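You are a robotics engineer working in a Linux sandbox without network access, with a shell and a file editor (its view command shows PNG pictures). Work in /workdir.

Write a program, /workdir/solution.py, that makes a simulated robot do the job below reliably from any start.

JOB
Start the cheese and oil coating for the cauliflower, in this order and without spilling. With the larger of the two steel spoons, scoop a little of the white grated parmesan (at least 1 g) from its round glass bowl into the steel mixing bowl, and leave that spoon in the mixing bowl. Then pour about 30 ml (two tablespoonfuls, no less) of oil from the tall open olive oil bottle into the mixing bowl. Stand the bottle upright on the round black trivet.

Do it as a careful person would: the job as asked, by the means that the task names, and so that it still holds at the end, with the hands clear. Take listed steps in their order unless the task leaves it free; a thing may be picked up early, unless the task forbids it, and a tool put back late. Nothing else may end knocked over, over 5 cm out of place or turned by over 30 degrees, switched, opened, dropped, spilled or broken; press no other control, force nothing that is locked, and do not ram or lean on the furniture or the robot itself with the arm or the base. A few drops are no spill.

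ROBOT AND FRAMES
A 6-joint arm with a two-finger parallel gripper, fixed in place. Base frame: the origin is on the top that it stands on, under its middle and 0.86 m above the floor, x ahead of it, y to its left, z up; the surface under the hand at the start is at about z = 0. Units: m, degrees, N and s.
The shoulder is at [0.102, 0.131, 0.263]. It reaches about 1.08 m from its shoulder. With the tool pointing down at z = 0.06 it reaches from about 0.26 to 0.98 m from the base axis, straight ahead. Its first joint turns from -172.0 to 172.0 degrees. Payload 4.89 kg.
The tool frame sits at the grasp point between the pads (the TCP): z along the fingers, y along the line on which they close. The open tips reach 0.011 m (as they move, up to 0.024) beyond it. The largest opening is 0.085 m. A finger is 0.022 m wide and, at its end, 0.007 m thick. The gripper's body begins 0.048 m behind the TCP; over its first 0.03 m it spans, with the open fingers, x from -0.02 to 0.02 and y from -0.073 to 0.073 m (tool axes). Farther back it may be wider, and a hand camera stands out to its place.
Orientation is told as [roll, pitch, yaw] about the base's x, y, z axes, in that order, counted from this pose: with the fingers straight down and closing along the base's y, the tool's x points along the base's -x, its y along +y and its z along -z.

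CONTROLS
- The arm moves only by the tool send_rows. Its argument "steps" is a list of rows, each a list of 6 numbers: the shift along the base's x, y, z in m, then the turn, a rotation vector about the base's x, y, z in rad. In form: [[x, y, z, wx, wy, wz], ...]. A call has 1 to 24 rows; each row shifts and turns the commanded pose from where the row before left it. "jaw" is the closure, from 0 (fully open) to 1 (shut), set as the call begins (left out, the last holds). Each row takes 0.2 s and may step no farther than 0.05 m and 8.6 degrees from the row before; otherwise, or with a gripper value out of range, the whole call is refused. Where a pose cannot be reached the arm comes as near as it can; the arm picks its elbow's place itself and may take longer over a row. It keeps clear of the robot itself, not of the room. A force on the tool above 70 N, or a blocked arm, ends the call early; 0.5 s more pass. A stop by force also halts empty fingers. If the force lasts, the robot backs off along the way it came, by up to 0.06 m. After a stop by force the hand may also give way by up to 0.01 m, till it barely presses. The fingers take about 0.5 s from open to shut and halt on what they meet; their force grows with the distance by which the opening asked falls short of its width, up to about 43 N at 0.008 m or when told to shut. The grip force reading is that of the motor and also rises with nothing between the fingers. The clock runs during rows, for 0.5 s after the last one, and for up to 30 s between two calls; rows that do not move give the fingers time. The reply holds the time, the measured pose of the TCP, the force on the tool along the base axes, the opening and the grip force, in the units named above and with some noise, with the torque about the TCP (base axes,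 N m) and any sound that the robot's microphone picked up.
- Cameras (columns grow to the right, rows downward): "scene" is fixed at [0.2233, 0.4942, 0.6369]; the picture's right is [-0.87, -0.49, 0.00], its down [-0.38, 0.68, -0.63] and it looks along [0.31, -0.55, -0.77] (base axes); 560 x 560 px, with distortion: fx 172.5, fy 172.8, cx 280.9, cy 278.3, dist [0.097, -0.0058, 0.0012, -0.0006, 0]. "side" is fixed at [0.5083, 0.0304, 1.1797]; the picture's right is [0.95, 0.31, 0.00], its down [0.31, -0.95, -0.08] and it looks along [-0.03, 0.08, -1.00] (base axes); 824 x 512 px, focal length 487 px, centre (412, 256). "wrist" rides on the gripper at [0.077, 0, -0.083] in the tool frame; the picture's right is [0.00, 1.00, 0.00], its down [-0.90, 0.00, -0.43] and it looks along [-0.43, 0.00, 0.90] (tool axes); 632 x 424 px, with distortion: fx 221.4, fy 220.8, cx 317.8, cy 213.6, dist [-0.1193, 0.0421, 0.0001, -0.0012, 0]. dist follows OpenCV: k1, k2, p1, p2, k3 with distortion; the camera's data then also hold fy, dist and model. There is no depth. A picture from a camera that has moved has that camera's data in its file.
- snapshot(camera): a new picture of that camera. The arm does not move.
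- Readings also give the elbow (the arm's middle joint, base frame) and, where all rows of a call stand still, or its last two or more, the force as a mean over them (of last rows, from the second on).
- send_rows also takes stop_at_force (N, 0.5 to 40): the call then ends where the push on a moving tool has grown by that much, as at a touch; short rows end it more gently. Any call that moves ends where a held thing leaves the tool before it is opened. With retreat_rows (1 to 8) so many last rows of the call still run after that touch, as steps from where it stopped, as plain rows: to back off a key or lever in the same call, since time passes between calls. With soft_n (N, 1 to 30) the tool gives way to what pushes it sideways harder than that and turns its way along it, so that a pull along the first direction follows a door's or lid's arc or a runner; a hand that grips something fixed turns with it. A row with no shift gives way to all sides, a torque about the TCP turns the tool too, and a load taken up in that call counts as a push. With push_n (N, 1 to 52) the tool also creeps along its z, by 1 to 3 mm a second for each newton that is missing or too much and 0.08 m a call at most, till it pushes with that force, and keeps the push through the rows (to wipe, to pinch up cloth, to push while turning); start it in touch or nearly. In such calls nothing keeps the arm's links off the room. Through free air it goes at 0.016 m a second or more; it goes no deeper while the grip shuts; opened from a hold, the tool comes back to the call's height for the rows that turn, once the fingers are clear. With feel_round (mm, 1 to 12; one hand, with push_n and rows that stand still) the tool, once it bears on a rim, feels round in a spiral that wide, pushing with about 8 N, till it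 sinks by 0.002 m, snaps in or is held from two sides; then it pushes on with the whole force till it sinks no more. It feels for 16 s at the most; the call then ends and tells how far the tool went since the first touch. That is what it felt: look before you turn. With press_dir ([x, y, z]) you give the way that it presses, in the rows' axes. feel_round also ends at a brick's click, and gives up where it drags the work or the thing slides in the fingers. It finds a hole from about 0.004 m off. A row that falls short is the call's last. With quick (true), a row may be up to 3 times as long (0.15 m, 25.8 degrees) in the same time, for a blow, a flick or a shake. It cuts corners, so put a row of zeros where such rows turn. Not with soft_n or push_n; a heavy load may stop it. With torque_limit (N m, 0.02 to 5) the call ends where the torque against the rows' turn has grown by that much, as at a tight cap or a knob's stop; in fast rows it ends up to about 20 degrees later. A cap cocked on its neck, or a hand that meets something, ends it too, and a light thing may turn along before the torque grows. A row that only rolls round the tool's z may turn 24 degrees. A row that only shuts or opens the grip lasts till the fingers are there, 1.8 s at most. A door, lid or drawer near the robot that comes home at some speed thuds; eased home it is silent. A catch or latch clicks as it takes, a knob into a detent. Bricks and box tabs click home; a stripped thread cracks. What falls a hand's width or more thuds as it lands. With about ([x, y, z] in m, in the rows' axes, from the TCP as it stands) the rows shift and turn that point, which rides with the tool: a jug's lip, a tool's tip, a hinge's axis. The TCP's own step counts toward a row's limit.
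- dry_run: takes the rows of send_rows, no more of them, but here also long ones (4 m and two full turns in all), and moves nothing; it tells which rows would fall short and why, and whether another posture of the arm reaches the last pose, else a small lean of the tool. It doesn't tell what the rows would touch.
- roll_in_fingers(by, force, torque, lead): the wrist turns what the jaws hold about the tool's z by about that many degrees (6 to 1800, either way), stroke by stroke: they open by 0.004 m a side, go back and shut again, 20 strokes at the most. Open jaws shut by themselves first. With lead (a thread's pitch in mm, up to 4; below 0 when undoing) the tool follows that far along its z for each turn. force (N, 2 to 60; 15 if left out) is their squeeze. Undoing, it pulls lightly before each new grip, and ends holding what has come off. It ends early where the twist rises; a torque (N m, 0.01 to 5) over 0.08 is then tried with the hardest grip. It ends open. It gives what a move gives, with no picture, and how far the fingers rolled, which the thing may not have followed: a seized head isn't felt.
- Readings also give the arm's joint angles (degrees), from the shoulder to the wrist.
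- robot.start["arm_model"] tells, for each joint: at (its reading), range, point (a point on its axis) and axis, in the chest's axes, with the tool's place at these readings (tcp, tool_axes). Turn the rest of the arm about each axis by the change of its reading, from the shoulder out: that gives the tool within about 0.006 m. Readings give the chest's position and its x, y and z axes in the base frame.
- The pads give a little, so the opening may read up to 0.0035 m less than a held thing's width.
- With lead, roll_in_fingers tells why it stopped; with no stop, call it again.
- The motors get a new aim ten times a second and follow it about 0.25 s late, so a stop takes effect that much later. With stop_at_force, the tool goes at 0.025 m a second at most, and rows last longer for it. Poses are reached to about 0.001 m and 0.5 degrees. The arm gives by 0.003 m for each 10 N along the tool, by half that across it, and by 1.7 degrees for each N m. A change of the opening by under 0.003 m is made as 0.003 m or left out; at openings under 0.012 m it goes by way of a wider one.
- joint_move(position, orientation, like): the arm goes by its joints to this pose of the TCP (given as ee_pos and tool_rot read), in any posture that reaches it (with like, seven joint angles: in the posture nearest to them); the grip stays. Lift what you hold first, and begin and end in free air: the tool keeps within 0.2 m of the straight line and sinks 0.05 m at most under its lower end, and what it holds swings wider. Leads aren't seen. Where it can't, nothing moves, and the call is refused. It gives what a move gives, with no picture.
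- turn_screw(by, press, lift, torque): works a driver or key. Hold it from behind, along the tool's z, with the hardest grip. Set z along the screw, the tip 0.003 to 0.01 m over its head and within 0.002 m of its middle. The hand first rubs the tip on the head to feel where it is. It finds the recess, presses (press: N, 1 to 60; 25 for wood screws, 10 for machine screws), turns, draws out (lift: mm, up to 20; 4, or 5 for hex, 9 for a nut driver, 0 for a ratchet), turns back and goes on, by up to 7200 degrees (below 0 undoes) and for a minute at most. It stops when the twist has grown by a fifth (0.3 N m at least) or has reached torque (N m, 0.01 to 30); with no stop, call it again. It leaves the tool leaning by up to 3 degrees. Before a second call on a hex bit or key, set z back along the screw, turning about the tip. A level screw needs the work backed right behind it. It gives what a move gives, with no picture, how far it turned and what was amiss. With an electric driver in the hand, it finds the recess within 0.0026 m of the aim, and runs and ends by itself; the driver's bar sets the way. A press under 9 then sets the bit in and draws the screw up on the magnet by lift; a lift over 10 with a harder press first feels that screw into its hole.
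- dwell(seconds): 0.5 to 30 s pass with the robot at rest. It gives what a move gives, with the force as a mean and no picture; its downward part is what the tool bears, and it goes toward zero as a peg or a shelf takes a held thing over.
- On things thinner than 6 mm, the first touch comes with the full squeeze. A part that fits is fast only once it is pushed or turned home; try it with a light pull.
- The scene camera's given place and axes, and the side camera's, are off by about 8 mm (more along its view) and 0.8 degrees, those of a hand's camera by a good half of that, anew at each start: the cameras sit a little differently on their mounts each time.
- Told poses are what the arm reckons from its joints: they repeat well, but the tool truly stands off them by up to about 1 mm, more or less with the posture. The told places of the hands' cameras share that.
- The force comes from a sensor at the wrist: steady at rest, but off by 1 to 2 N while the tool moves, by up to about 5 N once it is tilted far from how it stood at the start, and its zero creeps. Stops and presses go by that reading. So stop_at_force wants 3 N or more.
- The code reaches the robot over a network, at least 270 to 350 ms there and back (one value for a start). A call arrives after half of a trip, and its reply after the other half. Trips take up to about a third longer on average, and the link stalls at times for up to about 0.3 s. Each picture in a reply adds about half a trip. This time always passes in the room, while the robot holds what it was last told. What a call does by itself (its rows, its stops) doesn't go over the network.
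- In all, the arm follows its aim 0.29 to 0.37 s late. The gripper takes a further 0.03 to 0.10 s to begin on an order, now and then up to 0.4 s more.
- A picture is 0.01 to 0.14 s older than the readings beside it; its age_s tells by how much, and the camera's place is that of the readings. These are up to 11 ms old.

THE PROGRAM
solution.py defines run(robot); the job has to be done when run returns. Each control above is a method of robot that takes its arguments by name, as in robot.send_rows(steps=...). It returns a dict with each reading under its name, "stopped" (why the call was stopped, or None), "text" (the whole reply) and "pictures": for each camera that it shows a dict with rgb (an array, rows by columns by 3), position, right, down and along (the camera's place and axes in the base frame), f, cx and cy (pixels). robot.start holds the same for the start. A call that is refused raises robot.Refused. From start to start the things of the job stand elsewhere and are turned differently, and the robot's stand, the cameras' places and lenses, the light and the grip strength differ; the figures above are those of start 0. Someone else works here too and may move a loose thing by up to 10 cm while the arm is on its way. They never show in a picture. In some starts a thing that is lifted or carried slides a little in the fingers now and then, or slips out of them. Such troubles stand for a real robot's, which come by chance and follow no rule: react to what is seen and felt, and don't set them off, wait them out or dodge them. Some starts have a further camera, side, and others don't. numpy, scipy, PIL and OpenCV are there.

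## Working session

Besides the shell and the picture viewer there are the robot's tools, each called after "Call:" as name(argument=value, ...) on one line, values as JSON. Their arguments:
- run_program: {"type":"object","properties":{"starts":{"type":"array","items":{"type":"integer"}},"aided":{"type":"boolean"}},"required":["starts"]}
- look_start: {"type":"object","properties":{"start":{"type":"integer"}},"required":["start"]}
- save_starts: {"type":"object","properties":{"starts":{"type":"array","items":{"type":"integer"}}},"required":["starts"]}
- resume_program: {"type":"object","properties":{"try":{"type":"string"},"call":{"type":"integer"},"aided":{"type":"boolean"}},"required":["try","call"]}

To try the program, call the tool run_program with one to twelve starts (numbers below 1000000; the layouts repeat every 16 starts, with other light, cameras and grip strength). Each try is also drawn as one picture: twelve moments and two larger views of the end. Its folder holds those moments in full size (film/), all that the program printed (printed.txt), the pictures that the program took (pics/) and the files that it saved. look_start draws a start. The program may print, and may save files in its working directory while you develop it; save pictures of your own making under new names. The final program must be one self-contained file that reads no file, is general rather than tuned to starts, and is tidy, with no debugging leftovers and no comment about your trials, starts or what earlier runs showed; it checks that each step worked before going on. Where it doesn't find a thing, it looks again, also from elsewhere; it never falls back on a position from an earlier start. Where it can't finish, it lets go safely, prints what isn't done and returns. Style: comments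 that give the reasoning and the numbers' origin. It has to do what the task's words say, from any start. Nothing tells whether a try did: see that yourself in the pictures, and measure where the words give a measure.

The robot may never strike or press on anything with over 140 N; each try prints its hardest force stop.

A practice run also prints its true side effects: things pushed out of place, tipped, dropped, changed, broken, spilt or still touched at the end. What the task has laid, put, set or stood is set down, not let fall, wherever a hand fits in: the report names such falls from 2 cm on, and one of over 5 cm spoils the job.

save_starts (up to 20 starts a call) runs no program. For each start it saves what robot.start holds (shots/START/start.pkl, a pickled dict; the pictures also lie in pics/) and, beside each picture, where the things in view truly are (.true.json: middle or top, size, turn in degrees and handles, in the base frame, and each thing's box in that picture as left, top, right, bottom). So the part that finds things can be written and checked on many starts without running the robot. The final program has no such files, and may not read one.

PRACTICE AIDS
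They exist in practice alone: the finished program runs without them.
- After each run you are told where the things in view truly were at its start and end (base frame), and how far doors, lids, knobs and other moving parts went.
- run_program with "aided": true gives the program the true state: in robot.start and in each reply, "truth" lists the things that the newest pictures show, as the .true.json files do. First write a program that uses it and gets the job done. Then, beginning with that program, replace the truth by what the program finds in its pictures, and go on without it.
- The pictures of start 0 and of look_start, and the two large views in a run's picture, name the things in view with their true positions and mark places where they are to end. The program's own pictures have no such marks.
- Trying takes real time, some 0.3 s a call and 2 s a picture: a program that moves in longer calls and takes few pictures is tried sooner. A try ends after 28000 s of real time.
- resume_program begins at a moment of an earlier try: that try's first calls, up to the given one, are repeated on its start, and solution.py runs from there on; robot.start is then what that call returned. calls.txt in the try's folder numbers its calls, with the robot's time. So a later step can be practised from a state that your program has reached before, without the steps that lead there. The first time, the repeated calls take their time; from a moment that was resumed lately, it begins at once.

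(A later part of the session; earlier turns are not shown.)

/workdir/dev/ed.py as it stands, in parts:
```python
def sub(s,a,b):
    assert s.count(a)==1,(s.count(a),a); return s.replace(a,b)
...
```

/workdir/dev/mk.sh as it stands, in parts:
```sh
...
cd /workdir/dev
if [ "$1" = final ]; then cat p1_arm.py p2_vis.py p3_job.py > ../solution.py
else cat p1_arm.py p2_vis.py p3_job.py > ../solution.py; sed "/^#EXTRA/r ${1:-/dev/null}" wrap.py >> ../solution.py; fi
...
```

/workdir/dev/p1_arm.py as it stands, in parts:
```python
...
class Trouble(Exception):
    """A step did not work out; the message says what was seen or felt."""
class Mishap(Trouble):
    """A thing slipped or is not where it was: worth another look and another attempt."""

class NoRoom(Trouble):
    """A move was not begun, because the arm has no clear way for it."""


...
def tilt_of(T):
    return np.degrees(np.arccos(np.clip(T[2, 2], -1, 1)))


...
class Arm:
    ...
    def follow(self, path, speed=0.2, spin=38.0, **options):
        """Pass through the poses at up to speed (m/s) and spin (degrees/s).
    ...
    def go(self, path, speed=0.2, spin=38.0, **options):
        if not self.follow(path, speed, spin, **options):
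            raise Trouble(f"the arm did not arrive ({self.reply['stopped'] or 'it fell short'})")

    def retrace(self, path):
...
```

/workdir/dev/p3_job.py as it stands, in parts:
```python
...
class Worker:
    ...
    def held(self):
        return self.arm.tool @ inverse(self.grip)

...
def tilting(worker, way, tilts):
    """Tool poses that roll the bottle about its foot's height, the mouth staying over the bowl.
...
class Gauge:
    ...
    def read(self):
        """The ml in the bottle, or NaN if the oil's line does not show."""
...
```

```bash
cd /workdir/dev; sed -n 1,430p p3_job.py
```

```text
# ---------------------------------------------------------------- moving and looking among the things

SEARCH = 0.13                                 # a thing may have been moved by 0.1 m since it was last seen
WORKSPACE = np.array([0.62, 0.0, 0.0]), 0.85  # middle and half side of a square over what the arm reaches
SIZES = {'mixing bowl': (BOWL_RADIUS, BOWL_HEIGHT), 'parmesan': (GLASS_RADIUS, GLASS_HEIGHT),
         'trivet': (TRIVET_RADIUS, TRIVET_HEIGHT), 'cauliflower': (CAULIFLOWER_RADIUS, CAULIFLOWER_HEIGHT),
         'bottle': (0.04, BOTTLE_HEIGHT), 'spoon': (SPOON_TIP[0], SPOON_TIP[2])}
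ROBOT_FOOT = [(0.02, 0.0, 0.19, 0.11), (0.06, 0.0, 0.075, 0.33)]    # its plate and its column
ROOMY = 0.08                                  # a gap beyond this is worth no detour
# The wall and tall things stand 0.3 m or more behind the things of the job, and 0.65 m or more from
# the base. So the arm stays within a fence: 0.22 m round those things, and 0.6 m round the base.
FENCE_SIDES, FENCE_MARGIN, FENCE_RADIUS = heading(np.arange(0, 360, 15)), 0.22, 0.6
DOWNWARD = [fingers_down(azimuth, lean) for azimuth in range(0, 360, 20) for lean in (-15, 0, 15)]
ATTEMPTS = 8
inverse = np.linalg.inv


def spoon_posts(spoon):
    return [(x, y, radius, z + radius) for x, y, z, radius in carried(spoon, WRAPS['spoon'])]


class Worker:
    """The arm with its camera, what it holds, where each thing was last seen, and what is left to do."""

    def __init__(self, robot):
        self.robot, self.arm = robot, Arm(robot)
        self.mount, self.places, self.overview = np.eye(4), {}, []
        self.fence = np.full(len(FENCE_SIDES), np.inf)
        self.load, self.homes = None, {}                  # the held thing, and where each thing was first taken
        self.grip = self.first_grip = np.eye(4)           # the tool's pose in its frame, now and when it was taken
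        self.unladen = 0.0                                # the force sensor's reading before it was lifted
        self.cheese, self.furrows = 0.0, []               # g in the mixing bowl, and the strokes' directions
        self.todo = ['cheese into the bowl', 'spoon left in the bowl', 'oil into the bowl', 'bottle on the trivet']
        self.look()

    def place(self, name):
        return flat(self.places[name][:3, 3])

    def held(self):
        return self.arm.tool @ inverse(self.grip)

    def done(self, step):
        self.todo = [other for other in self.todo if other != step]

    def blocking(self):
        return hand_parts(self.arm.gap) + [apply(inverse(self.grip), part) for part in HIDES.get(self.load, [])]

    def look(self):
        self.picture = self.robot.snapshot(camera='wrist')['pictures']['wrist']
        self.view = View(self.picture, self.mount, self.arm.tool, self.blocking())
        return self.view

    def view_of_load(self, **options):
        """The last picture again, without the mask over the held thing."""
        return View(self.picture, self.mount, self.view.tool, hand_parts(self.arm.gap), **options)

    def posts(self, without):
        """Upright cylinders round the robot's foot, the spoon and all that stands taller than the clutter."""
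        posts = list(ROBOT_FOOT)
        for name in set(self.places) - {self.load, *without}:
            if name == 'spoon':
                posts += spoon_posts(self.places[name])
            elif SIZES[name][1] > CLUTTER:
                posts.append((*self.place(name)[:2], *SIZES[name]))
        return posts

    def swept(self, path):
        """Balls that wrap arm, hand and load along a path; None if the joints cannot follow it."""
        balls = [hand_balls(self.arm.gap)] + ([carried(inverse(self.grip), WRAPS[self.load])] if self.load else [])
        angles = [joints_for(T, self.arm.posture) for T in path]
        if any(q is None for q in angles) or np.abs(np.diff(angles, axis=0)).max(initial=0) > 90:
            return None
        return np.vstack([np.vstack([links(q)[1], carried(T, np.vstack(balls))]) for T, q in zip(path, angles)])

    def room(self, path, without=(), floor=CLUTTER):
        """The least gap that is kept along a path; -1 if it is out of reach."""
        balls = self.swept(path)
        if balls is None:
            return -1.0
        return min(clearance(balls, self.posts(without), floor), np.min(self.fence - balls[:, :3] @ FENCE_SIDES.T - balls[:, 3:]))

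    def route(self, goal, onward=()):
        """The lowest way to the goal that is as roomy as its ends, else the roomiest; None if all are tight.

        Evenly turning joints need not keep a load level, so ways that tip it by 10 degrees more are out.
        The arm must also be able to go on from there through the onward poses.
        """
        start, routes = self.arm.aim, []
        wanted = min(self.room([start]), self.room([goal]), ROOMY) - 0.005
        for height, inward in ((0, 0), (0.2, 0), (0.28, 0), (0.36, 0), (0.44, 0), (0.3, 0.12), (0.44, 0.12)):
            if height == 0 or inward or height > min(start[2, 3], goal[2, 3]):
                up, over = (shifted(T, max(height - T[2, 3], 0) * UP - inward * flat(T[:3, 3])) for T in (start, goal))
                path = line(start, up)[1:] + swing(up, over, self.arm.posture)[1:] + line(over, goal)[1:]
                tilts = [tilt_of(T @ inverse(self.grip)) for T in path]
                gap = -1 if self.load and max(tilts) > max(tilts[0], tilts[-1]) + 10 else self.room(path)
                if gap > max(min(wanted, 0), -1):
                    routes.append((path, min(gap, max(wanted, 0))))
        return next((path for path, _ in ranked(routes)[:3] if self.arm.reaches([*path, *onward])), None)

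    def travel(self, goal):
        path = self.route(goal)
        if path is None:
            raise NoRoom('there is no clear way for the arm')
        self.arm.go(path, speed=0.15 if self.load else 0.22)

    def choose(self, options, path_of, cost=lambda option: 0, **rules):
        """The option whose path has most room, less its cost; 100 degrees of joint travel cost 0.01 m."""
        merits = []
        for option in options:
            path = path_of(option)
            gap = self.room(path, **rules)
            if gap > -0.01:                   # balls and cylinders are at least that much too big
                travel = np.abs(joints_for(path[0], self.arm.posture) - self.arm.joints).max()
                merits.append((option, min(gap, 0.035) - 1e-4 * travel - cost(option)))
        for option, _ in ranked(merits):
            path = path_of(option)
            if self.route(path[0], path):
                return option
        raise NoRoom('no pose of the arm has room for the next move')

    def survey(self):
        """Sweep the camera over the table from well above the bottle, and find the big things roughly.

        The hand stays within the fence's radius. Its height and lean alternate, for the calibration.
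        """
        self.arm.go([shifted(self.arm.aim, (0.45 - self.arm.aim[2, 3]) * UP)])
        for azimuths in (np.linspace(70, -70, 6), np.linspace(-84, 84, 7)):
            self.overview = [self.look()]
            for count, azimuth in enumerate(azimuths):
                radius, height, lean = (0.5, 0.43, 12) if count % 2 else (0.45, 0.48, 0)
                self.travel(pose(radius * heading(azimuth) + height * UP, fingers_down(azimuth, lean)))
                self.overview.append(self.look())
            calibrate(self.overview, self.mount)
            for name in [name for name in FINDERS if name not in self.places]:
                found, score = FINDERS[name][0](self.overview, *WORKSPACE)
                if score > FINDERS[name][1]:
                    self.places[name] = found
            if len(self.places) == len(FINDERS):
                break
        else:
            raise Trouble('not found: ' + ', '.join(set(FINDERS) - set(self.places)))
        extents = np.array([self.place(name) for name in FINDERS]) @ FENCE_SIDES.T
        self.fence = np.maximum(extents.max(0) + FENCE_MARGIN, FENCE_RADIUS)
        self.mind_cauliflower()

    def mind_cauliflower(self):
        """It is the one tall thing that lies near enough to the parmesan for the hand to meet it.

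        The survey's pictures fill in what the last one cuts off.
        """
        found, score = find_cauliflower([*self.overview, self.view], self.place('parmesan'), 0.3)
        if score > 0.5:
            self.places['cauliflower'] = found

    def look_at(self, centre, radius, attitudes, near, tried=(), heights=(0.2, 0.26, 0.32), aside=0.0):
        """Take a picture from a new pose in which a round patch shows past hand and load.

        Of such poses, views from right above (or aside from there by a given step) count, and
        nearness to the pose that the work will start from.
        """
        patch = centre + np.vstack([size * heading(np.arange(0, 360, 24)) for size in (radius / 2, radius, radius + 0.04)])
        ticks = np.linspace(-0.3, 0.3, 11)
        eyes = box(ticks, ticks, heights)
        stands = np.array([pose(centre + aside + eye - axes @ CAMERA, axes) for axes in attitudes for eye in eyes])
        in_tool = np.einsum('nji,nmj->nmi', stands[:, :3, :3], patch - stands[:, None, :3, 3])
        free = self.view.free_of([apply(self.view.tool, part) for part in self.blocking()])
        shown = read(free, self.view.pixels(apply(self.view.tool, in_tool))).mean(1)
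        sharpness = np.tile(eyes[:, 2] / (eyes * eyes).sum(1), len(attitudes))      # 5 at best
        aligned = np.einsum('nij,ij->n', stands[:, :3, :3], near[:3, :3])           # 3 when alike, -1 when opposed
        merit = shown + 0.04 * sharpness + 0.03 * aligned - 0.5 * np.linalg.norm(stands[:, :3, 3] - near[:3, 3], axis=1)
        for T in stands[np.argsort(-merit)[:len(stands) // 3]]:
            eye = apply(T, CAMERA)
            if all(np.linalg.norm(eye - view.told[:3, 3]) > 0.1 for view in tried) and self.room([T]) > 0.025:
                with suppress(NoRoom):
                    self.travel(T)
                    return self.look()
        raise NoRoom('there is no place to look from')

    def locate(self, name, near, attitudes=None):
        """Find a thing again close up, right before it is worked on. One that has moved gets a second look.

        Unless attitudes are given, the hand only turns about the upright, which keeps its load level.
        """
        (finder, least), (radius, height), tried = FINDERS[name], SIZES[name], []
        attitudes = attitudes or [turn(UP, by) @ near[:3, :3] for by in range(-60, 61, 15)]
        for _ in range(5):
            view = self.look_at(self.place(name) + height * UP, radius + 0.03 * len(tried), attitudes, near, tried)
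            found, score = finder([view], self.place(name), SEARCH + 0.04 * len(tried))
            if score < least:
                tried.append(view)
                continue
            moved = np.linalg.norm(flat(found[:3, 3]) - self.place(name))
            self.places[name] = found
            if moved < 0.03:
                return
        raise Trouble(f'the {name} was not found')

    def still_there(self, name):
        """Whether the last picture shows the thing's rim, or an arc of it, where it was. It refines the place."""
        found, score = fit_rim([self.view], name, self.place(name), enough=0.15)
        if score > RIM_SHOWS:
            self.places[name] = found
        return score > RIM_SHOWS

    def take(self, name, grip, least, most):
        """Shut the fingers and check by their opening that the thing is between them."""
        self.arm.grip(0)
        if not least < self.arm.gap < most:
            raise Mishap(f'the fingers shut to {1000 * self.arm.gap:.0f} mm, which is not the {name}')
        self.load, self.grip, self.first_grip, self.arm.holding = name, grip, grip, self.arm.gap
        self.unladen = self.arm.borne
        self.homes.setdefault(name, self.held())

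    def let_go(self, opening):
        self.places[self.load], self.load, self.arm.holding = self.held(), None, 0.0
        self.arm.grip(opening)

    def still_holds(self):
        """After a mishap: give the fingers time to shut again, then tell by their opening."""
        self.arm.holding = 0.0
        self.arm.rest(1.0)
        if self.load and self.arm.gap < EMPTY:
            self.places[self.load], self.load = standing(self.held()[:3, 3], azimuth_of(self.held()[:3, 0])), None
        self.arm.holding = self.arm.gap if self.load else 0.0
        return bool(self.load)


# ---------------------------------------------------------------- the cheese

# The spoon balances about 0.01 m ahead of its middle. The pads take the handle just behind the
# middle, where it is 8 mm wide and arches 10 mm over the table, their tips 1.5 mm over the table.
# The other two holds only serve to fetch it from where a dish is in the fingers' way.
HOLDS, SPOON_OPENING = (-0.012, -0.04, 0.012), 0.024
LIFT = BOWL_HEIGHT + 0.01                     # the hand comes from and returns to that far over its grip
SPOON_GRIP = pose(HOLDS[0] * X + 0.0023 * UP - TIP_REACH * fingers_down(180, -4)[:, 2], fingers_down(180, -4))
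FINGER_TIPS = box((-0.011, 0.011), np.array([-1, 1]) * (SPOON_OPENING / 2 + 0.007), (TIP_REACH,))
# The tip's paths: m ahead of the bowl's middle, m over the table, and the spoon's pitch in degrees.
# Scooping enters steeply to clear the rim, sweeps just over the glass floor and levels up the far wall.
DIVE = [(0.02, 0.1, 0), (0.0, 0.08, 30), (-0.015, 0.06, 55), (-0.015, 0.035, 55)]
SCOOP = [DIVE[-1], (-0.012, 0.01, 55), (-0.002, 0.005, 45), (0.012, 0.005, 37), (0.024, 0.0075, 32), (0.032, 0.014, 27),
         (0.037, 0.024, 22), (0.041, 0.037, 13), (0.04, 0.056, 0), (0.03, 0.07, -8), DIVE[0]]
# Grated cheese clings to a steep spoon, so it is tipped to 80 degrees if there is room, with the tip under the rim.
# Drawing the tip back keeps the camera, which then hangs low, off the far rim.
DUMP = [(0.025, 0.125, 0), (0.02, 0.1, 0), (0.015, 0.07, 25), (-0.012, 0.06, 60), (-0.033, 0.064, 80)]
# It is let go with its tip on the floor and its handle as near the rim as the fingers allow.
LEAVE = [(0.0, 0.03, 55), (0.008, 0.009, 50)]
ENOUGH, WORTH_CARRYING = 1.4, 0.4             # g: the 1 g asked for, with a margin as the estimate may be a quarter high


def grams_in(heap):
    """A heap gets higher as it widens. One that covers half the spoon, 900 mm², is about 2.8 g."""
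    return 2.8 * (heap / 900e-6) ** 1.5


def spoon_path(worker, bowl, keys, azimuth, veer, steepest):
    """The tool's poses for the spoon along the azimuth, while its tip runs across the bowl veered from that."""
    keys = np.array(keys)
    marks = np.arange(3 * len(keys) - 2) / 3
    rows = np.column_stack([np.interp(marks, np.arange(len(keys)), column) for column in keys.T])
    return [spoon_at(worker.place(bowl) + ahead * heading(azimuth + veer), azimuth, 0, height, pitch) @ worker.grip
            for ahead, height, pitch in rows if pitch <= steepest]


def over_spoon(spoon):
    """The tool's pose 0.1 m over its grip on a spoon that lies level at that pose's place."""
    return shifted(standing(spoon[:3, 3], azimuth_of(spoon[:3, 0])) @ SPOON_GRIP, 0.1 * UP)


def search_spoon(worker, around):
    """Find the large spoon round a place or further out. Returns the bowl that it leans in, or None.

    It is too thin to be told from other utensils in the survey's far views.
    """
    tried = []
    for spot in [around, around, *(around + 0.25 * heading(np.arange(0, 360, 60)))]:
        worker.places.pop('spoon', None)
        try:
            view = worker.look_at(spot, 0.18, DOWNWARD, pose(spot + 0.25 * UP, worker.arm.aim[:3, :3]), tried, (0.32, 0.38))
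            tried.append(view)
            guesses = [(None, *hit) for hit in lying_spoons([view], spot, 0.25)[:2] if hit[1] > 0.4]
            for bowl in LEANING:
                if np.linalg.norm(worker.place(bowl) - spot) < 0.2:
                    guess, score = leaning_spoon([view], bowl, worker.place(bowl))
                    if score > 0.7 * LEANS:
                        guesses.append((bowl, guess, 2 * score))
            for bowl, guess, _ in ranked(guesses):
                views = []
                for side in (1, -1):          # from 20 or 30 degrees to both sides, which gives its height and roll
                    aside = side * (0.12 if len(tried) % 2 else 0.075) * flat(guess[:3, 1])
                    views.append(worker.look_at(guess[:3, 3], SPOON_TIP[0], DOWNWARD, shifted(over_spoon(guess), aside),
                                                views, aside=aside))
                spoon, score = (leaning_spoon(views, bowl, worker.place(bowl)) if bowl
                                else spoon_in_space(views, guess, view, 'spoon' in worker.homes))
                if score > (LEANS if bowl else LIES):
                    worker.places['spoon'] = spoon
                    return bowl
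        except NoRoom:
            continue
    raise Trouble('the large spoon was not found')


def gauge_spoon(worker):
    """Measure in the last picture how the spoon sits in the pads, and return the grams on it."""
    view = worker.view_of_load(softness=1.2)  # so near, its edge is broad and mottled
    spoon, score = held_spoon(view, view.tool @ inverse(worker.first_grip), view.tool @ inverse(worker.grip),
                              on_spoon(worker.first_grip[0, 3]))
    if score < HELD:
        raise Mishap('the spoon is not seen in the fingers')
    worker.grip = inverse(spoon) @ view.tool
    return grams_in(heap_on(view, spoon))


def check_hold(worker):
    """To scoop, the tip must be known to a few millimetres and the fingers must clear the glass."""
    distance, angle = apart(worker.grip, SPOON_GRIP)
    if distance > 0.018 or angle > 14:
        raise Mishap('the spoon sits badly in the fingers')


def grasp_spoon(worker, along):
    """Go down to the handle at that place and take it. Tells whether the fingers got there."""
    arm, spoon, pads = worker.arm, worker.places['spoon'], on_spoon(along)
    # The pads only straighten a handle that is rolled a few degrees against them, so they roll with it;
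    # but not all the way, which keeps the lower finger tip down by the handle.
    roll = Rotation.from_matrix(spoon[:3, :3]).as_euler('ZYX', degrees=True)[2]
    askew = all_moves(roll=-0.15 * roll, pivot=pads)[0]

    def grip_for(pitch):
        return all_moves(pitch=pitch, pivot=pads)[0] @ shifted(SPOON_GRIP, (along - HOLDS[0]) * X)

    def descent(option):
        """A twist, which the closing fingers undo, bridges the gap in the last joint's range; a pitch adds reach."""
        grasp = all_moves(azimuth=option[0], pivot=apply(spoon, pads))[0] @ spoon @ askew @ grip_for(option[1])
        grasp = shifted(grasp, max(0.0015 - apply(grasp, FINGER_TIPS)[:, 2].min(), 0) * UP)
        return line(shifted(grasp, LIFT * UP), grasp)

    option = worker.choose(list(product(range(-18, 19, 6), (0, 9, -9, 22, -22))), descent, lambda option: np.abs(option).sum() / 100,
                           without=['spoon', 'mixing bowl'], floor=-1)
    worker.travel(descent(option)[0])
    if spoon[2, 3] < 0.01:                    # in a bowl, too little of it shows for this check
        spoon, score = fit_spoon([worker.look()], spoon, [0.001, 0.001, 0, 0.7, 0, 0])
        if score < 0.8 * LIES:
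            raise Mishap('the spoon is no longer where it lay')
    path, grip = descent(option), grip_for(option[1])
    arm.follow(path, speed=0.025, stop_at_force=5)
    if arm.tool[2, 3] > path[-1][2, 3] + 0.004:
        arm.go(path[:1], speed=0.08)
        return False
    worker.take('spoon', shifted(grip, (arm.tool - spoon @ askew @ grip)[2, 3] * UP), 0.004, 0.014)
    return True


def pick_spoon(worker):
    if not any(grasp_spoon(worker, along) for along in HOLDS):
        raise Mishap('the fingers do not get down to the spoon')
    worker.arm.go([shifted(worker.arm.aim, LIFT * UP)], speed=0.08)
    worker.look()
    gauge_spoon(worker)


def lay_spoon(worker):
    """Lay the spoon where it first lay, or end for end there; twisted or nearer only as far as the arm needs.

    It may hang straight down, so it travels that far over the bowls; then the pads swing down round its tip.
    """
    arm, first, reach = worker.arm, worker.homes['spoon'], SPOON_TIP[0] - HOLDS[0]
    height = BOWL_HEIGHT + reach + TIP_REACH + 0.02

    def swinging(option):
        end, twist, nearer = option
        home = standing(first[:3, 3] - nearer * heading(azimuth_of(first[:3, 3])), azimuth_of(first[:3, 0]) + end + twist)
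        path = [shifted(home @ SPOON_GRIP, reach * ((1 - cos(angle)) * home[:3, 0] + sin(angle) * UP) + 0.002 * UP)
                for angle in range(90, -1, -10)]
        return [shifted(path[0], (height - path[0][2, 3]) * UP), *path]

    arm.follow([shifted(arm.aim, max(height - arm.aim[2, 3], 0) * UP)], speed=0.08)
    path = swinging(worker.choose(list(product((0, 180), range(-18, 19, 6), (0, 0.03, 0.06, 0.1))), swinging,
                                  lambda option: np.abs(option) @ [0.0003, 0.01, 4], without=['mixing bowl'], floor=-1))
    worker.travel(path[0])
    arm.go(path[:2], speed=0.08)
    arm.holding = 0.0
    arm.follow(path[1:], stop_at_force=10)
    worker.grip = SPOON_GRIP
    worker.let_go(SPOON_OPENING)


def bring_over(worker, bowl, keys, veers, pitches, cost):
    """Carry the spoon to the start of a path in a bowl.

    Returns the way through it (azimuth, veer and steepest pitch) and the grams on the spoon.
    """
    def plan():
        return worker.choose(list(product(range(0, 360, 10), veers, pitches)), lambda way: spoon_path(worker, bowl, keys, *way),
                             lambda way: cost(*way), without=[bowl], floor=-1)

    for _ in range(3):
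        worker.locate(bowl, spoon_path(worker, bowl, keys, *plan())[0])
        grams = gauge_spoon(worker)
        if bowl == 'parmesan':
            check_hold(worker)
            worker.mind_cauliflower()
        way = plan()
        worker.travel(spoon_path(worker, bowl, keys, *way)[0])
        worker.look()
        grams = min(gauge_spoon(worker), grams)           # highlights can only add to a reading
        if worker.still_there(bowl):
            return way, grams
    raise Trouble(f'the {bowl} does not show under the spoon')


def scoop(worker):
    """Scoop till there is enough on the spoon to carry over, and return its grams."""
    def in_furrow(azimuth, veer, _):
        """The cheese does not run back, so a stroke must end 60 degrees beside the earlier ones."""
        return 1e-4 * abs(veer) + sum(0.04 * max(1 - abs(wrap(azimuth + veer - old)) / 60, 0) for old in worker.furrows)

    arm = worker.arm
    while len(worker.furrows) < ATTEMPTS:
        check_hold(worker)
        way, _ = bring_over(worker, 'parmesan', DIVE + SCOOP, (0, -35, 35) if worker.furrows else (0,), (90,), in_furrow)
        check_hold(worker)
        worker.furrows.append(way[0] + way[1])
        dive, stroke = (spoon_path(worker, 'parmesan', keys, *way) for keys in (DIVE, SCOOP))
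        if not (arm.follow(dive, speed=0.1) and arm.follow(stroke, speed=0.045, spin=16)):
            arm.retrace(dive + stroke)        # the arm got no farther; the next stroke runs another way
        worker.look()
        grams = gauge_spoon(worker)
        if grams >= WORTH_CARRYING:
```

```bash
cd /workdir/dev; sed -n 431,860p p3_job.py
```

```text
            return grams
    raise Trouble('too little cheese stays on the spoon')


def tip_out(worker, scooped):
    """Tip the spoon over in the mixing bowl and count what has come off. Returns the way that it took."""
    def in_the_way(azimuth, _, steepest):
        """The handle will stand out over the rim, so it should be 0.05 m clear of the work with the bottle."""
        spoon = spoon_at(worker.place('mixing bowl'), azimuth, *LEANING['mixing bowl'])
        return 0.5 * max(0.05 - clearance(later, spoon_posts(spoon), floor=-1), 0) - steepest / 500

    arm, later = worker.arm, space_for_oil(worker)
    way, grams = bring_over(worker, 'mixing bowl', DUMP + LEAVE, (0,), (80, 68, 60), in_the_way)
    path, grams = spoon_path(worker, 'mixing bowl', DUMP, *way), min(grams, scooped)
    arm.go(path[:7], speed=0.08, spin=25)
    worker.cheese += grams                    # it is under the rim now, and stays there if the spoon falls
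    arm.follow(path[7:], speed=0.08, spin=25)
    worker.look()
    if gauge_spoon(worker) > 0.25:
        arm.send([shifted(arm.aim, by * UP) for by in (0.02, 0) * 4])
        worker.look()
        worker.cheese -= min(gauge_spoon(worker), grams)
    return way


def leave_in_bowl(worker, way):
    arm = worker.arm
    arm.go(spoon_path(worker, 'mixing bowl', LEAVE, *way), speed=0.04, spin=20)
    worker.let_go(SPOON_OPENING)
    arm.go([shifted(arm.aim, 0.02 * UP - 0.06 * arm.aim[:3, 2])], speed=0.08)
    worker.locate('mixing bowl', arm.aim, DOWNWARD)
    spoon, score = leaning_spoon([worker.view], 'mixing bowl', worker.place('mixing bowl'))
    if score < LEANS:
        raise Mishap('the spoon is not seen in the mixing bowl')
    worker.places['spoon'] = spoon


def spoon_over(worker):
    """Go to and fro with the held spoon till enough cheese is in the mixing bowl, and leave it there."""
    while True:
        way = tip_out(worker, scoop(worker) if worker.cheese < ENOUGH else 0.0)
        if worker.cheese >= ENOUGH:
            return leave_in_bowl(worker, way)
        worker.arm.retrace(spoon_path(worker, 'mixing bowl', DUMP, *way))


def add_cheese(worker):
    # Utensils are laid out where the work is, so the search begins amid bowl, trivet and bottle.
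    arm, around = worker.arm, np.mean([worker.place(name) for name in ('mixing bowl', 'trivet', 'bottle')], 0)
    for _ in range(2 * ATTEMPTS):
        try:
            if worker.load:                   # it sits badly: lay it down, to take it anew
                lay_spoon(worker)
            arm.grip(SPOON_OPENING)
            if 'spoon' in worker.places:
                around = worker.place('spoon')
                arm.go([shifted(arm.aim, max(0.16 - arm.aim[2, 3], 0.02) * UP)], speed=0.08)
            if search_spoon(worker, around) != 'mixing bowl' or worker.cheese < ENOUGH:
                pick_spoon(worker)
                spoon_over(worker)
            return worker.done('spoon left in the bowl')
        except Mishap as mishap:
            print('Trying again:', mishap)
            worker.still_holds()
        finally:
            if worker.cheese >= ENOUGH:
                worker.done('cheese into the bowl')
    raise Trouble('the spoon keeps getting away')


# ---------------------------------------------------------------- the oil

# The pads take the bottle at its middle of mass, so that it does not twist in them; they can bear
# it 20 mm off. With the fingers dipped, the wrist clears the mixing bowl.
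GRIP_HEIGHT, SLIDE = 0.12, 0.02
BODY_GAP = 0.055, 0.066                       # the opening round its 60 mm, with the give of the pads
FOOT_HEIGHT = 0.135                           # while pouring: the lower knuckle then clears the clutter
EARLIEST_ONSET = 82                           # the tilt at which oil that reaches the shoulder begins to run
# The oil lies flat, and can be gauged, up to 7 degrees short of where it begins to run.
GAUGED_AT = np.array([-10, -9, -8])
WANTED, LEAST = 37.0, 34.0                    # ml: 30, and a margin for the gauge's error of 2 to 3 ml


def search_bottle(worker):
    """Views from the left, the right and the middle give the bottle's place and how it is turned."""
    for attempt in range(3):
        views, radial = [], azimuth_of(worker.place('bottle') - SHOULDER)
        for aside in (40, -40, 0):
            for share, distance in product((1, 0.75, 0.5, 0.25), (0.43 + 0.05 * attempt, 0.5 + 0.05 * attempt)):
                axes = fingers_level(radial + share * aside, 50 - CAMERA_LEAN)
                sight = cos(50) * heading(radial + share * aside) - sin(50) * UP
                T = pose(worker.place('bottle') + 0.1 * UP - distance * sight - axes @ CAMERA, axes)
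                if worker.room([T]) > 0.025 and worker.route(T):
                    worker.travel(T)
                    views.append(worker.look())
                    break
        bottle, score = find_bottle(views, worker.place('bottle'), SEARCH + 0.06 * attempt) if views else (None, 0)
        if score > FINDERS['bottle'][1]:
            on_trivet = np.linalg.norm(bottle[:3, 3] - worker.place('trivet')) < TRIVET_RADIUS
            worker.places['bottle'] = shifted(bottle, on_trivet * TRIVET_HEIGHT * UP)
            return
    raise Trouble('no upright bottle was found')


def measure_bottle(worker):
    """Measure how the bottle sits in the pads. Tells whether they are seen and felt to hold its body."""
    worker.look()
    view = worker.view_of_load(softness=1.2)
    bottle, score = held_bottle(view, worker.held(), worker.grip[:3, 3])
    worker.grip = inverse(bottle) @ view.tool
    return score > STANDS and worker.arm.gap > BODY_GAP[0]


def check_bottle(worker):
    if not measure_bottle(worker) or abs(worker.grip[2, 3] - GRIP_HEIGHT) > SLIDE:
        raise Mishap('the bottle has slid in the fingers')


def bottle_grip(short=0.0, dip=10):
    """The held bottle's x axis is taken along the fingers, as its four faces are alike in shape."""
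    return pose(GRIP_HEIGHT * UP - short * X, fingers_level(0, dip))


def approach(worker, option):
    """The tool's way to the bottle from 0.15 m off, a pose that turns it to face the hand, and the way up."""
    face, askew, short, dip = option
    grasp, turned = (worker.places['bottle'] @ standing(np.zeros(3), face + by) @ bottle_grip(short, dip)
                     for by in (askew, 2 * askew))
    back = -flat(grasp[:3, 2])
    return [shifted(grasp, 0.11 * UP + 0.15 * back), *line(shifted(grasp, 0.03 * UP + 0.085 * back), grasp, 4), turned,
            shifted(grasp, 0.02 * UP), shifted(grasp, 0.11 * UP + 0.03 * back)]


def plan_grip(worker):
    """Which face the hand comes to, how far askew, how far short of the axis it stops, and its dip.

    The last three help at the edge of the arm's reach.
    """
    options = [(face, askew, short, dip) for face in (0, 90, 180, 270) for askew in range(-28, 29, 7)
               for short, dip in ((0, 10), (0.012, 10), (0.012, 0))]
    return worker.choose(options, lambda option: approach(worker, option),
                         lambda option: abs(option[1]) / 700 + option[2] - option[3] / 500, without=['bottle'])


def take_bottle(worker):
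    arm, option = worker.arm, plan_grip(worker)
    for stage in (0, 1):                      # it may be moved meanwhile, so the hand looks twice as it nears
        worker.travel(approach(worker, option)[stage])
        bottle, score = fit_bottle([worker.look()], worker.places['bottle'], [0.002, 0.002, 0, 1, 0, 0])
        if score < STANDS:
            raise Mishap('the bottle is no longer where it stood')
        worker.places['bottle'] = bottle
    _, *path, turned, raised, lifted = approach(worker, option)
    arm.go(path, speed=0.06)
    if option[1]:                             # friction would keep it askew in the pads, so it is turned where it stands
        arm.grip(0)
        arm.go([turned], spin=15)
        arm.grip(FULL_OPENING)
        arm.go(path[-1:], spin=15)
    worker.take('bottle', bottle_grip(*option[2:]), *BODY_GAP)
    arm.go([raised], speed=0.03)
    check_bottle(worker)
    arm.go([lifted], speed=0.08)
    check_bottle(worker)


def holding_bottle(worker, foot, azimuth, roll=0.0):
    """The tool's pose with the bottle's foot there, the fingers along the azimuth, rolled about them."""
    return pose(foot, turn(UP, azimuth) @ turn(X, roll)) @ worker.grip


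def tilting(worker, way, tilts):
    """Tool poses that roll the bottle about its foot's height, the mouth staying over the bowl.

    The stream carries on a little, so the mouth stays 10 mm short of the middle.
    """
    azimuth, side, higher = way
    return [holding_bottle(worker, worker.place('mixing bowl') + (FOOT_HEIGHT + higher) * UP
                           + (BOTTLE_HEIGHT + 0.01) * sin(tilt) * heading(azimuth + 90 * side), azimuth, side * tilt)
            for tilt in tilts]


def plan_pour(worker):
    """The way to tilt: the fingers' azimuth, the side, and how much higher it must be to clear the spoon."""
    radial = azimuth_of(worker.place('mixing bowl') - SHOULDER)
    ways = [(radial + by, side, higher) for by in range(-80, 81, 8) for side in (-1, 1) for higher in (0, 0.04)]
    return worker.choose(ways, lambda way: tilting(worker, way, range(0, 91, 10)),
                         lambda way: 1.5e-4 * abs(way[0] - radial) + 0.7 * way[2], floor=0)


def space_for_oil(worker):
    """Balls round all that taking the bottle and pouring will sweep, planned ahead on a copy of the worker."""
    ahead = copy(worker)
    ahead.arm, ahead.load = copy(worker.arm), None
    ahead.arm.posture, ahead.arm.gap = FLIPPED, FULL_OPENING
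    ahead.route = lambda goal, onward: True   # the way there depends on where the arm will then be
    ahead.places = {name: T for name, T in worker.places.items() if name != 'spoon'}
    balls = [np.zeros((1, 4))]
    with suppress(NoRoom):                    # closer looks may still show a way
        balls.append(ahead.swept(approach(ahead, plan_grip(ahead))))
    ahead.load, ahead.grip = 'bottle', bottle_grip()
    with suppress(NoRoom):
        balls.append(ahead.swept(tilting(ahead, plan_pour(ahead), range(0, 91, 10))))
    return np.vstack(balls)


def come_to_pour(worker):
    """Carry the bottle over the mixing bowl, and return the way to tilt it."""
    before = worker.place('mixing bowl')
    worker.locate('mixing bowl', tilting(worker, plan_pour(worker), [0])[0])
    if np.linalg.norm(worker.place('mixing bowl') - before) > 0.015:      # then the spoon has moved with it
        worker.places['spoon'] = leaning_spoon([worker.view], 'mixing bowl', worker.place('mixing bowl'))[0]
    way = plan_pour(worker)
    worker.travel(tilting(worker, way, [0])[0])
    return way


class Gauge:
    """Reads the oil in the tilted bottle at one pose of the tool, so that all readings err alike."""

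    def __init__(self, worker, oil, stand):
        self.worker, self.oil, self.stand = worker, oil, stand
        self.prints = self.surface = None

    def read(self):
        """The ml in the bottle, or NaN if the oil's line does not show."""
        worker = self.worker
        worker.arm.go([self.stand], spin=10)
        worker.look()
        view = worker.view_of_load()
        if self.prints is None:
            self.prints = contour_prints(view, worker.held()[None])
        else:
            worker.grip = inverse(track_bottle(view, worker.held(), worker.grip[:3, 3], self.prints)[0]) @ view.tool
        surface, score = oil_surface(view, worker.held(), self.surface)
        if score < OIL_SHOWS:
            return np.nan
        self.surface = surface
        return self.oil.volume(worker.held()[2, :3], surface)


def middle_of(readings):
    """The median of the readings that came to something."""
    if np.isnan(readings).all():
        raise Mishap("the oil's surface does not show")
    return np.nanmedian(readings)


def steady(gauges, earlier=0.0):
    """Readings that agree within 7 ml, or have fallen alike from earlier ones. They differ while the oil sways."""
    for _ in range(3):
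        readings = np.array([gauge.read() for gauge in gauges])
        if np.ptp(readings - earlier) < 7:
            break
    return readings


def pour_portion(worker, way, oil, volume, portion):
    """One call times the flow exactly. Returns its seconds: 0.1 for each ml, and 0.8 while tilting in and out."""
    still = round(portion / 2)
    seconds = 0.2 * still + 0.8
    top = oil.tilt_for(volume - oil.clinging - oil.head_for(portion, seconds))
    short = [7.5, 5, 2.5, 0.8, 0] + [0] * still + [0.8, 2.5, 5, 8.5, 12, 14]
    oil.before = volume
    if not worker.arm.send(tilting(worker, way, top - np.array(short))):
        raise Trouble('the arm did not follow the pour')
    worker.arm.rest(3.0)                      # for the oil to calm down
    return seconds


def first_readings(worker, way, oil):
    """Gauges at three tilts that suit the fill, and their readings. The tilts are found from below."""
    onset = EARLIEST_ONSET
    worker.arm.go(tilting(worker, way, np.linspace(0, onset + GAUGED_AT[0], 10)), speed=0.15, spin=25)
    check_bottle(worker)
    for _ in range(3):
        gauges = [Gauge(worker, oil, stand) for stand in tilting(worker, way, onset + GAUGED_AT)]
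        readings, assumed = steady(gauges), onset
        if np.isnan(readings).all():          # the line of a low fill still lies behind the label
            onset += 2
        else:
            onset = oil.tilt_for(middle_of(readings) - oil.clinging)
        if abs(onset - assumed) < 1:
            break
    return gauges, readings


def pour_portions(worker, way, oil):
    """Pour in shrinking portions, for each may come out a third off, and gauge after each."""
    gauges, first = first_readings(worker, way, oil)
    volume = middle_of(first)
    oil.book(volume)                          # a mishap may have kept the last portion from being gauged
    for _ in range(ATTEMPTS):
        if oil.poured >= LEAST or not worker.still_there('mixing bowl'):
            return
        if abs(worker.grip[2, 3] - GRIP_HEIGHT) > SLIDE:
            raise Mishap('the bottle has slid in the fingers')
        portion = np.clip(0.75 * (WANTED - oil.poured), 4, 20)
        seconds = pour_portion(worker, way, oil, volume, portion)
        volume = middle_of(first) + middle_of(steady(gauges, first) - first)
        oil.mend(oil.book(volume), portion, seconds)


def pour(worker, oil):
    arm = worker.arm
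    for _ in range(3):
        way = come_to_pour(worker)
        try:
            pour_portions(worker, way, oil)
        finally:                              # whatever happened, the bottle comes upright
            holding, arm.holding = arm.holding, 0.0
            arm.go(tilting(worker, way, np.linspace(tilt_of(worker.held()), 0, 10)), speed=0.15, spin=25)
            arm.holding = holding
        if oil.poured >= LEAST:
            return
    raise Trouble(f'only {oil.poured:.0f} ml of oil ran out')


def set_down(worker, bottle, doubt=0.0):
    """Lower the bottle to that pose till it bears, then open and draw back. Tells whether anything bore it.

    It may slide at any time, and may hang lower than reckoned by the doubt, so the hand feels its way.
    """
    arm, down = worker.arm, bottle @ worker.grip
    worker.travel(shifted(down, (0.08 + doubt) * UP))
    if arm.follow([shifted(down, -0.008 * UP)], speed=0.012, stop_at_force=5):
        arm.go([shifted(down, 0.08 * UP)], speed=0.08)
        return False
    worker.let_go(FULL_OPENING)
    worker.places['bottle'] = bottle
    back_off(worker)
    return True


def put_back(worker):
    """Stand the bottle where it first stood. If its 7 N are off the hand and its foot bears, it stays there."""
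    arm = worker.arm
    if arm.borne < worker.unladen + 3.5 and not arm.follow([shifted(arm.aim, -0.01 * UP)], speed=0.012, stop_at_force=5):
        worker.let_go(FULL_OPENING)
        return back_off(worker)
    doubt = 0 if measure_bottle(worker) else BOTTLE_HEIGHT - worker.grip[2, 3]
    arm.go([shifted(arm.aim, doubt * UP)], speed=0.08)
    if not set_down(worker, worker.homes['bottle'], doubt):
        raise Mishap('the bottle does not meet the table')


def back_off(worker):
    """Draw the open fingers away from the bottle."""
    arm = worker.arm
    arm.go([shifted(arm.aim, 0.03 * UP - 0.085 * flat(arm.aim[:3, 2]))], speed=0.06)


def set_on_trivet(worker):
    def on_trivet(azimuth):
        return pose(worker.place('trivet') + TRIVET_HEIGHT * UP, turn(UP, azimuth))

    def descent(azimuth):
        down = on_trivet(azimuth) @ worker.grip
        return line(shifted(down, 0.08 * UP), down) + [shifted(down, 0.03 * UP - 0.085 * heading(azimuth))]

    def plan():
        radial = azimuth_of(worker.place('trivet') - SHOULDER)
        return worker.choose(radial + np.arange(-50, 51, 10), descent, lambda azimuth: 1e-4 * abs(azimuth - radial), floor=-1)

    for _ in range(3):
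        worker.locate('trivet', descent(plan())[0])
        check_bottle(worker)
        if set_down(worker, on_trivet(plan())):
            break
    else:
        raise Trouble('the bottle does not meet the trivet')
    stands = fit_bottle([worker.look()], worker.places['bottle'], [0.002, 0.002, 0.002, 1, 0, 0])[1] > STANDS
    aim = worker.arm.aim
    worker.locate('trivet', aim, [fingers_level(azimuth_of(aim[:3, 2]), dip) for dip in (10, 25, 40)])
    if not stands or np.linalg.norm(worker.place('bottle') - worker.place('trivet')) > TRIVET_RADIUS - 0.045:
        raise Mishap('the bottle does not stand wholly on the trivet')


def add_oil(worker):
    arm, oil = worker.arm, Oil()
    arm.grip(FULL_OPENING)
    radial = azimuth_of(worker.place('bottle') - SHOULDER)
    worker.travel(pose(0.55 * heading(radial) + 0.45 * UP, fingers_down(radial)))
    arm.change_posture(pose(0.62 * heading(radial) + 0.47 * UP, fingers_level(radial, 20)), FLIPPED)
    for _ in range(ATTEMPTS):
        try:
            if worker.load:                   # it has slid, and is to be taken anew
                put_back(worker)
            search_bottle(worker)
            take_bottle(worker)
            if oil.poured < LEAST:
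                pour(worker, oil)
            worker.done('oil into the bowl')
            set_on_trivet(worker)
            return worker.done('bottle on the trivet')
        except Mishap as mishap:
            print('Trying again:', mishap)
            if not worker.still_holds():
                arm.grip(FULL_OPENING)
                back_off(worker)
    raise Trouble('the bottle keeps getting away')


def give_up(worker):
    """Put what is held back where it was taken from, or else straight down, and lift the hand clear."""
    arm = worker.arm
    if not worker.still_holds():
        return
    with suppress(Trouble):
        (lay_spoon if worker.load == 'spoon' else put_back)(worker)
    if worker.load:
        arm.holding = 0.0
        arm.follow([shifted(arm.aim, -arm.aim[2, 3] * UP)], speed=0.012, stop_at_force=4)
        worker.let_go(min(arm.gap + 0.024, FULL_OPENING))
    arm.go([shifted(arm.aim, 0.02 * UP - 0.06 * arm.aim[:3, 2])], speed=0.06)


def run(robot):
    worker = Worker(robot)
    try:
        worker.survey()
        add_cheese(worker)
        add_oil(worker)
    except (Trouble, robot.Refused) as trouble:
        print(f"Stopped: {trouble}. Not done: {', '.join(worker.todo)}.")
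        try:
            give_up(worker)
        except (Trouble, robot.Refused) as trouble:
            print(f'The hand could not be cleared: {trouble}.')
```

```bash
cd /workdir/dev; cat > e_v10.py <<'EOF'
from ed import sub
s = open('p1_arm.py').read()
s = sub(s, '''class NoRoom(Trouble):
    """A move was not begun, because the arm has no clear way for it."""''', '''class NoRoom(Mishap):
    """A move was not begun, because the arm has no clear way for it."""''')
s = sub(s, '''        if not self.follow(path, speed, spin, **options):
            raise Trouble(f"the arm did not arrive ({self.reply['stopped'] or 'it fell short'})")
''', '''        """Follow a path to its end. Falling short of it does no harm, but running into something ends the job."""
        if not self.follow(path, speed, spin, **options):
            stopped = self.reply['stopped']
            raise Trouble(f'the arm was stopped ({stopped})') if stopped else Mishap('the arm fell short')
''')
open('p1_arm.py', 'w').write(s)
s = open('p3_job.py').read()
s = sub(s, '''            arm.go(tilting(worker, way, np.linspace(tilt_of(worker.held()), 0, 10)), speed=0.15, spin=25)
            arm.holding = holding''', '''            arm.follow(tilting(worker, way, np.linspace(tilt_of(worker.held()), 0, 10)), speed=0.15, spin=25)
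            arm.holding = holding''')
open('p3_job.py', 'w').write(s)
EOF
PYTHONPATH=. python3 e_v10.py && cat ed.py mk.sh wrap.py mocks.sh && (time bash mocks.sh 0) && tail -40 /tmp/mock_0.txt
```

```text
def sub(s,a,b):
    assert s.count(a)==1,(s.count(a),a); return s.replace(a,b)
def cut(s,a,b,new=''):
    assert s.count(a)==1,(s.count(a),a)
    i=s.index(a); j=s.index(b,i) if b else len(s); return s[:i]+new+s[j:]
#!/bin/bash
# ./mk.sh final | ./mk.sh [extra.py]
cd /workdir/dev
if [ "$1" = final ]; then cat p1_arm.py p2_vis.py p3_job.py > ../solution.py
else cat p1_arm.py p2_vis.py p3_job.py > ../solution.py; sed "/^#EXTRA/r ${1:-/dev/null}" wrap.py >> ../solution.py; fi
python3 -m py_compile ../solution.py && wc -l ../solution.py


# ---- DEV WRAPPER
import builtins, pickle, sys as _sys, time as _time, warnings, traceback as _tb
warnings.filterwarnings('ignore')
np.set_printoptions(precision=4, suppress=True, linewidth=200)
_L = open('log.txt', 'w'); _T0 = _time.time()
def log(*a): builtins.print(*a, file=_L, flush=True)
def print(*a): log('PRINT', *a); builtins.print(*a)
def _who():
    f = _sys._getframe(2); names = []
    while f: names.append(f.f_code.co_name); f = f.f_back
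    return [n for n in names if n not in ('g', 'look', 'send', 'follow', 'go', 'w', 'look_at', '_run_code', 'rest', 'measure_bottle', 'run', '<module>')][:2]
_NAMES = {'mixing bowl': 'small mixing bowl', 'parmesan': 'parmesan bowl', 'trivet': 'trivet', 'bottle': 'olive oil bottle', 'spoon': 'spoon', 'cauliflower': 'cauliflower'}
class _Proxy:
    def __init__(s, r): s._r = r; s.start = r.start; s.Refused = r.Refused; s.n = 0; s.last = r.start; s.truth = {}; s._t(r.start); pickle.dump(dict(r.start, last={a: b for a, b in r.start.items() if a not in ('pictures', 'truth')}), open('v000_start.pkl', 'wb'))
    def _t(s, rep):
        for t in rep.get('truth', []):
            o = s.truth.get(t['name'])
            if o and t['name'] in ('small mixing bowl', 'parmesan bowl', 'trivet', 'cauliflower') and np.linalg.norm(np.subtract(o['centre'], t['centre'])) > 0.002: log('   !!MOVED', t['name'], o['centre'], t['centre'])
            s.truth[t['name']] = t
    def __getattr__(s, name):
        f = getattr(s._r, name)
        def g(**k):
            s.n += 1; who = _who()
            try: rep = f(**k)
            except s._r.Refused as e:
                log('#%d %s REFUSED %s' % (s.n, name, e)); raise
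            s._t(rep)
            if name == 'snapshot':
                d = dict(rep); d['last'] = {a: b for a, b in s.last.items() if a not in ('pictures', 'truth')}
                d['state'] = dict(mount=WORKER.mount.copy(), load=WORKER.load, grip=WORKER.grip.copy(), places=dict(WORKER.places))
                pickle.dump(d, open('v%03d_%s.pkl' % (s.n, '-'.join(who)), 'wb')); log('#%d snap %s' % (s.n, who))
            elif name == 'dry_run':
                if 'would fall short' in rep: log('#%d DRY %s %s' % (s.n, who, rep['text'][:200].replace('\n', ' ')))
            elif 'ee_pos' in rep:
                s.last = rep
                log('#%d %s %s%s t=%.1f real=%d p=%s q=%s F=%s gap=%s %s %s' % (s.n, who[0], name[:5], len(k['steps']) if 'steps' in k else '', rep['time'], _time.time() - _T0, rep['ee_pos'], [int(x) for x in rep['joint angles']], rep.get('mean force', rep['force']), rep['finger_gap'], rep['stopped'] or '', rep.get('sound', '')))
            return rep
        return g
def _vs(name, T):
    t = PROXY.truth.get(_NAMES[name])
    if not t: return str(T[:3, 3])
    c = apply(T, np.array([0, 0, t['size'][2] / 2]))
    e = Rotation.from_matrix(T[:3, :3]).as_euler('ZYX', degrees=True)
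    return '%s err=%s yaw %.0f/%s pitch,roll %.0f,%.0f/%s' % (np.round(T[:3, 3], 3), np.round(1000 * (c - t['centre'])).astype(int), e[0], t.get('yaw'), e[1], e[2], t.get('tilt'))
_depth = [0]
def _spy(f, name, label):
    def w(*a, **k):
        t = _time.process_time(); _depth[0] += 1
        try: r = f(*a, **k)
        finally: _depth[0] -= 1
        if _depth[0] == 0:
            if name is None: log('   ', label, np.round(r, 4))
            else:
                for T, sc in (r[:2] if isinstance(r, list) else [r]): log('   ', label, '%.2f' % sc, _vs(a[1] if name == 'RIM' else name, T), 'cpu %.1f' % (_time.process_time() - t))
        return r
    return w
for _n in list(FINDERS): FINDERS[_n] = (_spy(FINDERS[_n][0], _n, 'find ' + _n), FINDERS[_n][1])
for _f, _n in (('fit_spoon', 'spoon'), ('fit_bottle', 'bottle'), ('find_bottle', 'bottle'), ('lying_spoons', 'spoon'), ('leaning_spoon', 'spoon'), ('find_cauliflower', 'cauliflower'), ('oil_surface', None), ('held_bottle', 'bottle'), ('track_bottle', 'bottle'), ('heap_on', None), ('calibrate', None), ('held_spoon', 'spoon'), ('spoon_in_space', 'spoon'), ('fit_rim', 'RIM')):
    if _f in globals(): globals()[_f] = _spy(globals()[_f], _n, _f)
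_init, _choose = Worker.__init__, Worker.choose
def _init2(s, robot):
    global WORKER
    WORKER = s; _init(s, robot)
def _choose2(s, options, path_of, *a, **r):
    o = _choose(s, options, path_of, *a, **r); log('    choose', o, 'room %.3f' % s.room(path_of(o), **{k: v for k, v in r.items() if k != 'cost'})); return o
Worker.__init__, Worker.choose = _init2, _choose2
_gread, _mend, _gspoon, _tip = Gauge.read, Oil.mend, gauge_spoon, tip_out
def _gread2(s):
    v = _gread(s); log('    VOLUME %.1f tilt %.2f grip %s' % (v, tilt_of(s.worker.held()), np.round(s.worker.grip[:3, 3] * 1000, 1))); return v
def _mend2(s, m, e, t):
    _mend(s, m, e, t); log('    PORTION measured %.1f expected %.1f poured %.1f clinging %.1f' % (m, e, s.poured, s.clinging))
def gauge_spoon(w):
    g = _gspoon(w); d, a = apart(w.grip, SPOON_GRIP); log('    GRAMS %.2f off %.1f mm %.1f deg' % (g, 1000 * d, a)); return g
def tip_out(w, g):
    a = _tip(w, g); log('    CHEESE %.2f' % w.cheese); return a
Oil.mend, Gauge.read = _mend2, _gread2
import os as _os
START = int(_os.getcwd().split('start')[-1].split('/')[0] or 0) if 'start' in _os.getcwd() else 0
#EXTRA
_run = run
def run(robot):
    global PROXY
    PROXY = _Proxy(robot)
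    try: _run(PROXY)
    except Exception: log(_tb.format_exc()); raise
    log('mount', WORKER.mount[:3, 3] * 1000)
export OMP_NUM_THREADS=1
for s in "$@"; do (timeout 250 python3 mock.py $s 0 > /tmp/m0.txt 2>&1 & timeout 250 python3 mock.py $s 1 > /tmp/m1.txt 2>&1; wait); cat /tmp/m0.txt /tmp/m1.txt > /tmp/mock_$s.txt; done
100 t=257 n=72 cpu=6 bring120,0,90:24 T(look_at)-9000
102 t=259 n=73 cpu=6 bring120,0,90:24 T(look_at)-9000
104 t=249 n=72 cpu=6 
106 t=248 n=71 cpu=6 bring80,0,90:21 T(look_at)-9000
108 t=266 n=73 cpu=6 bring280,0,90:14 T(look_at)-9000
110 t=256 n=74 cpu=6 
112 t=256 n=71 cpu=6 bring120,0,90:24
114 t=256 n=71 cpu=6 
101 t=260 n=72 cpu=6 bring120,0,90:24 T(look_at)-9000
103 t=268 n=76 cpu=6 
105 t=261 n=72 cpu=6 
107 t=265 n=75 cpu=6 
109 t=251 n=72 cpu=6 
111 t=253 n=71 cpu=6 bring120,0,90:24 T(look_at)-9000
113 t=250 n=71 cpu=6 bring80,0,90:21 T(look_at)-9000
115 t=262 n=75 cpu=6 
real	0m51.278s
user	1m39.519s
sys	0m1.973s
```

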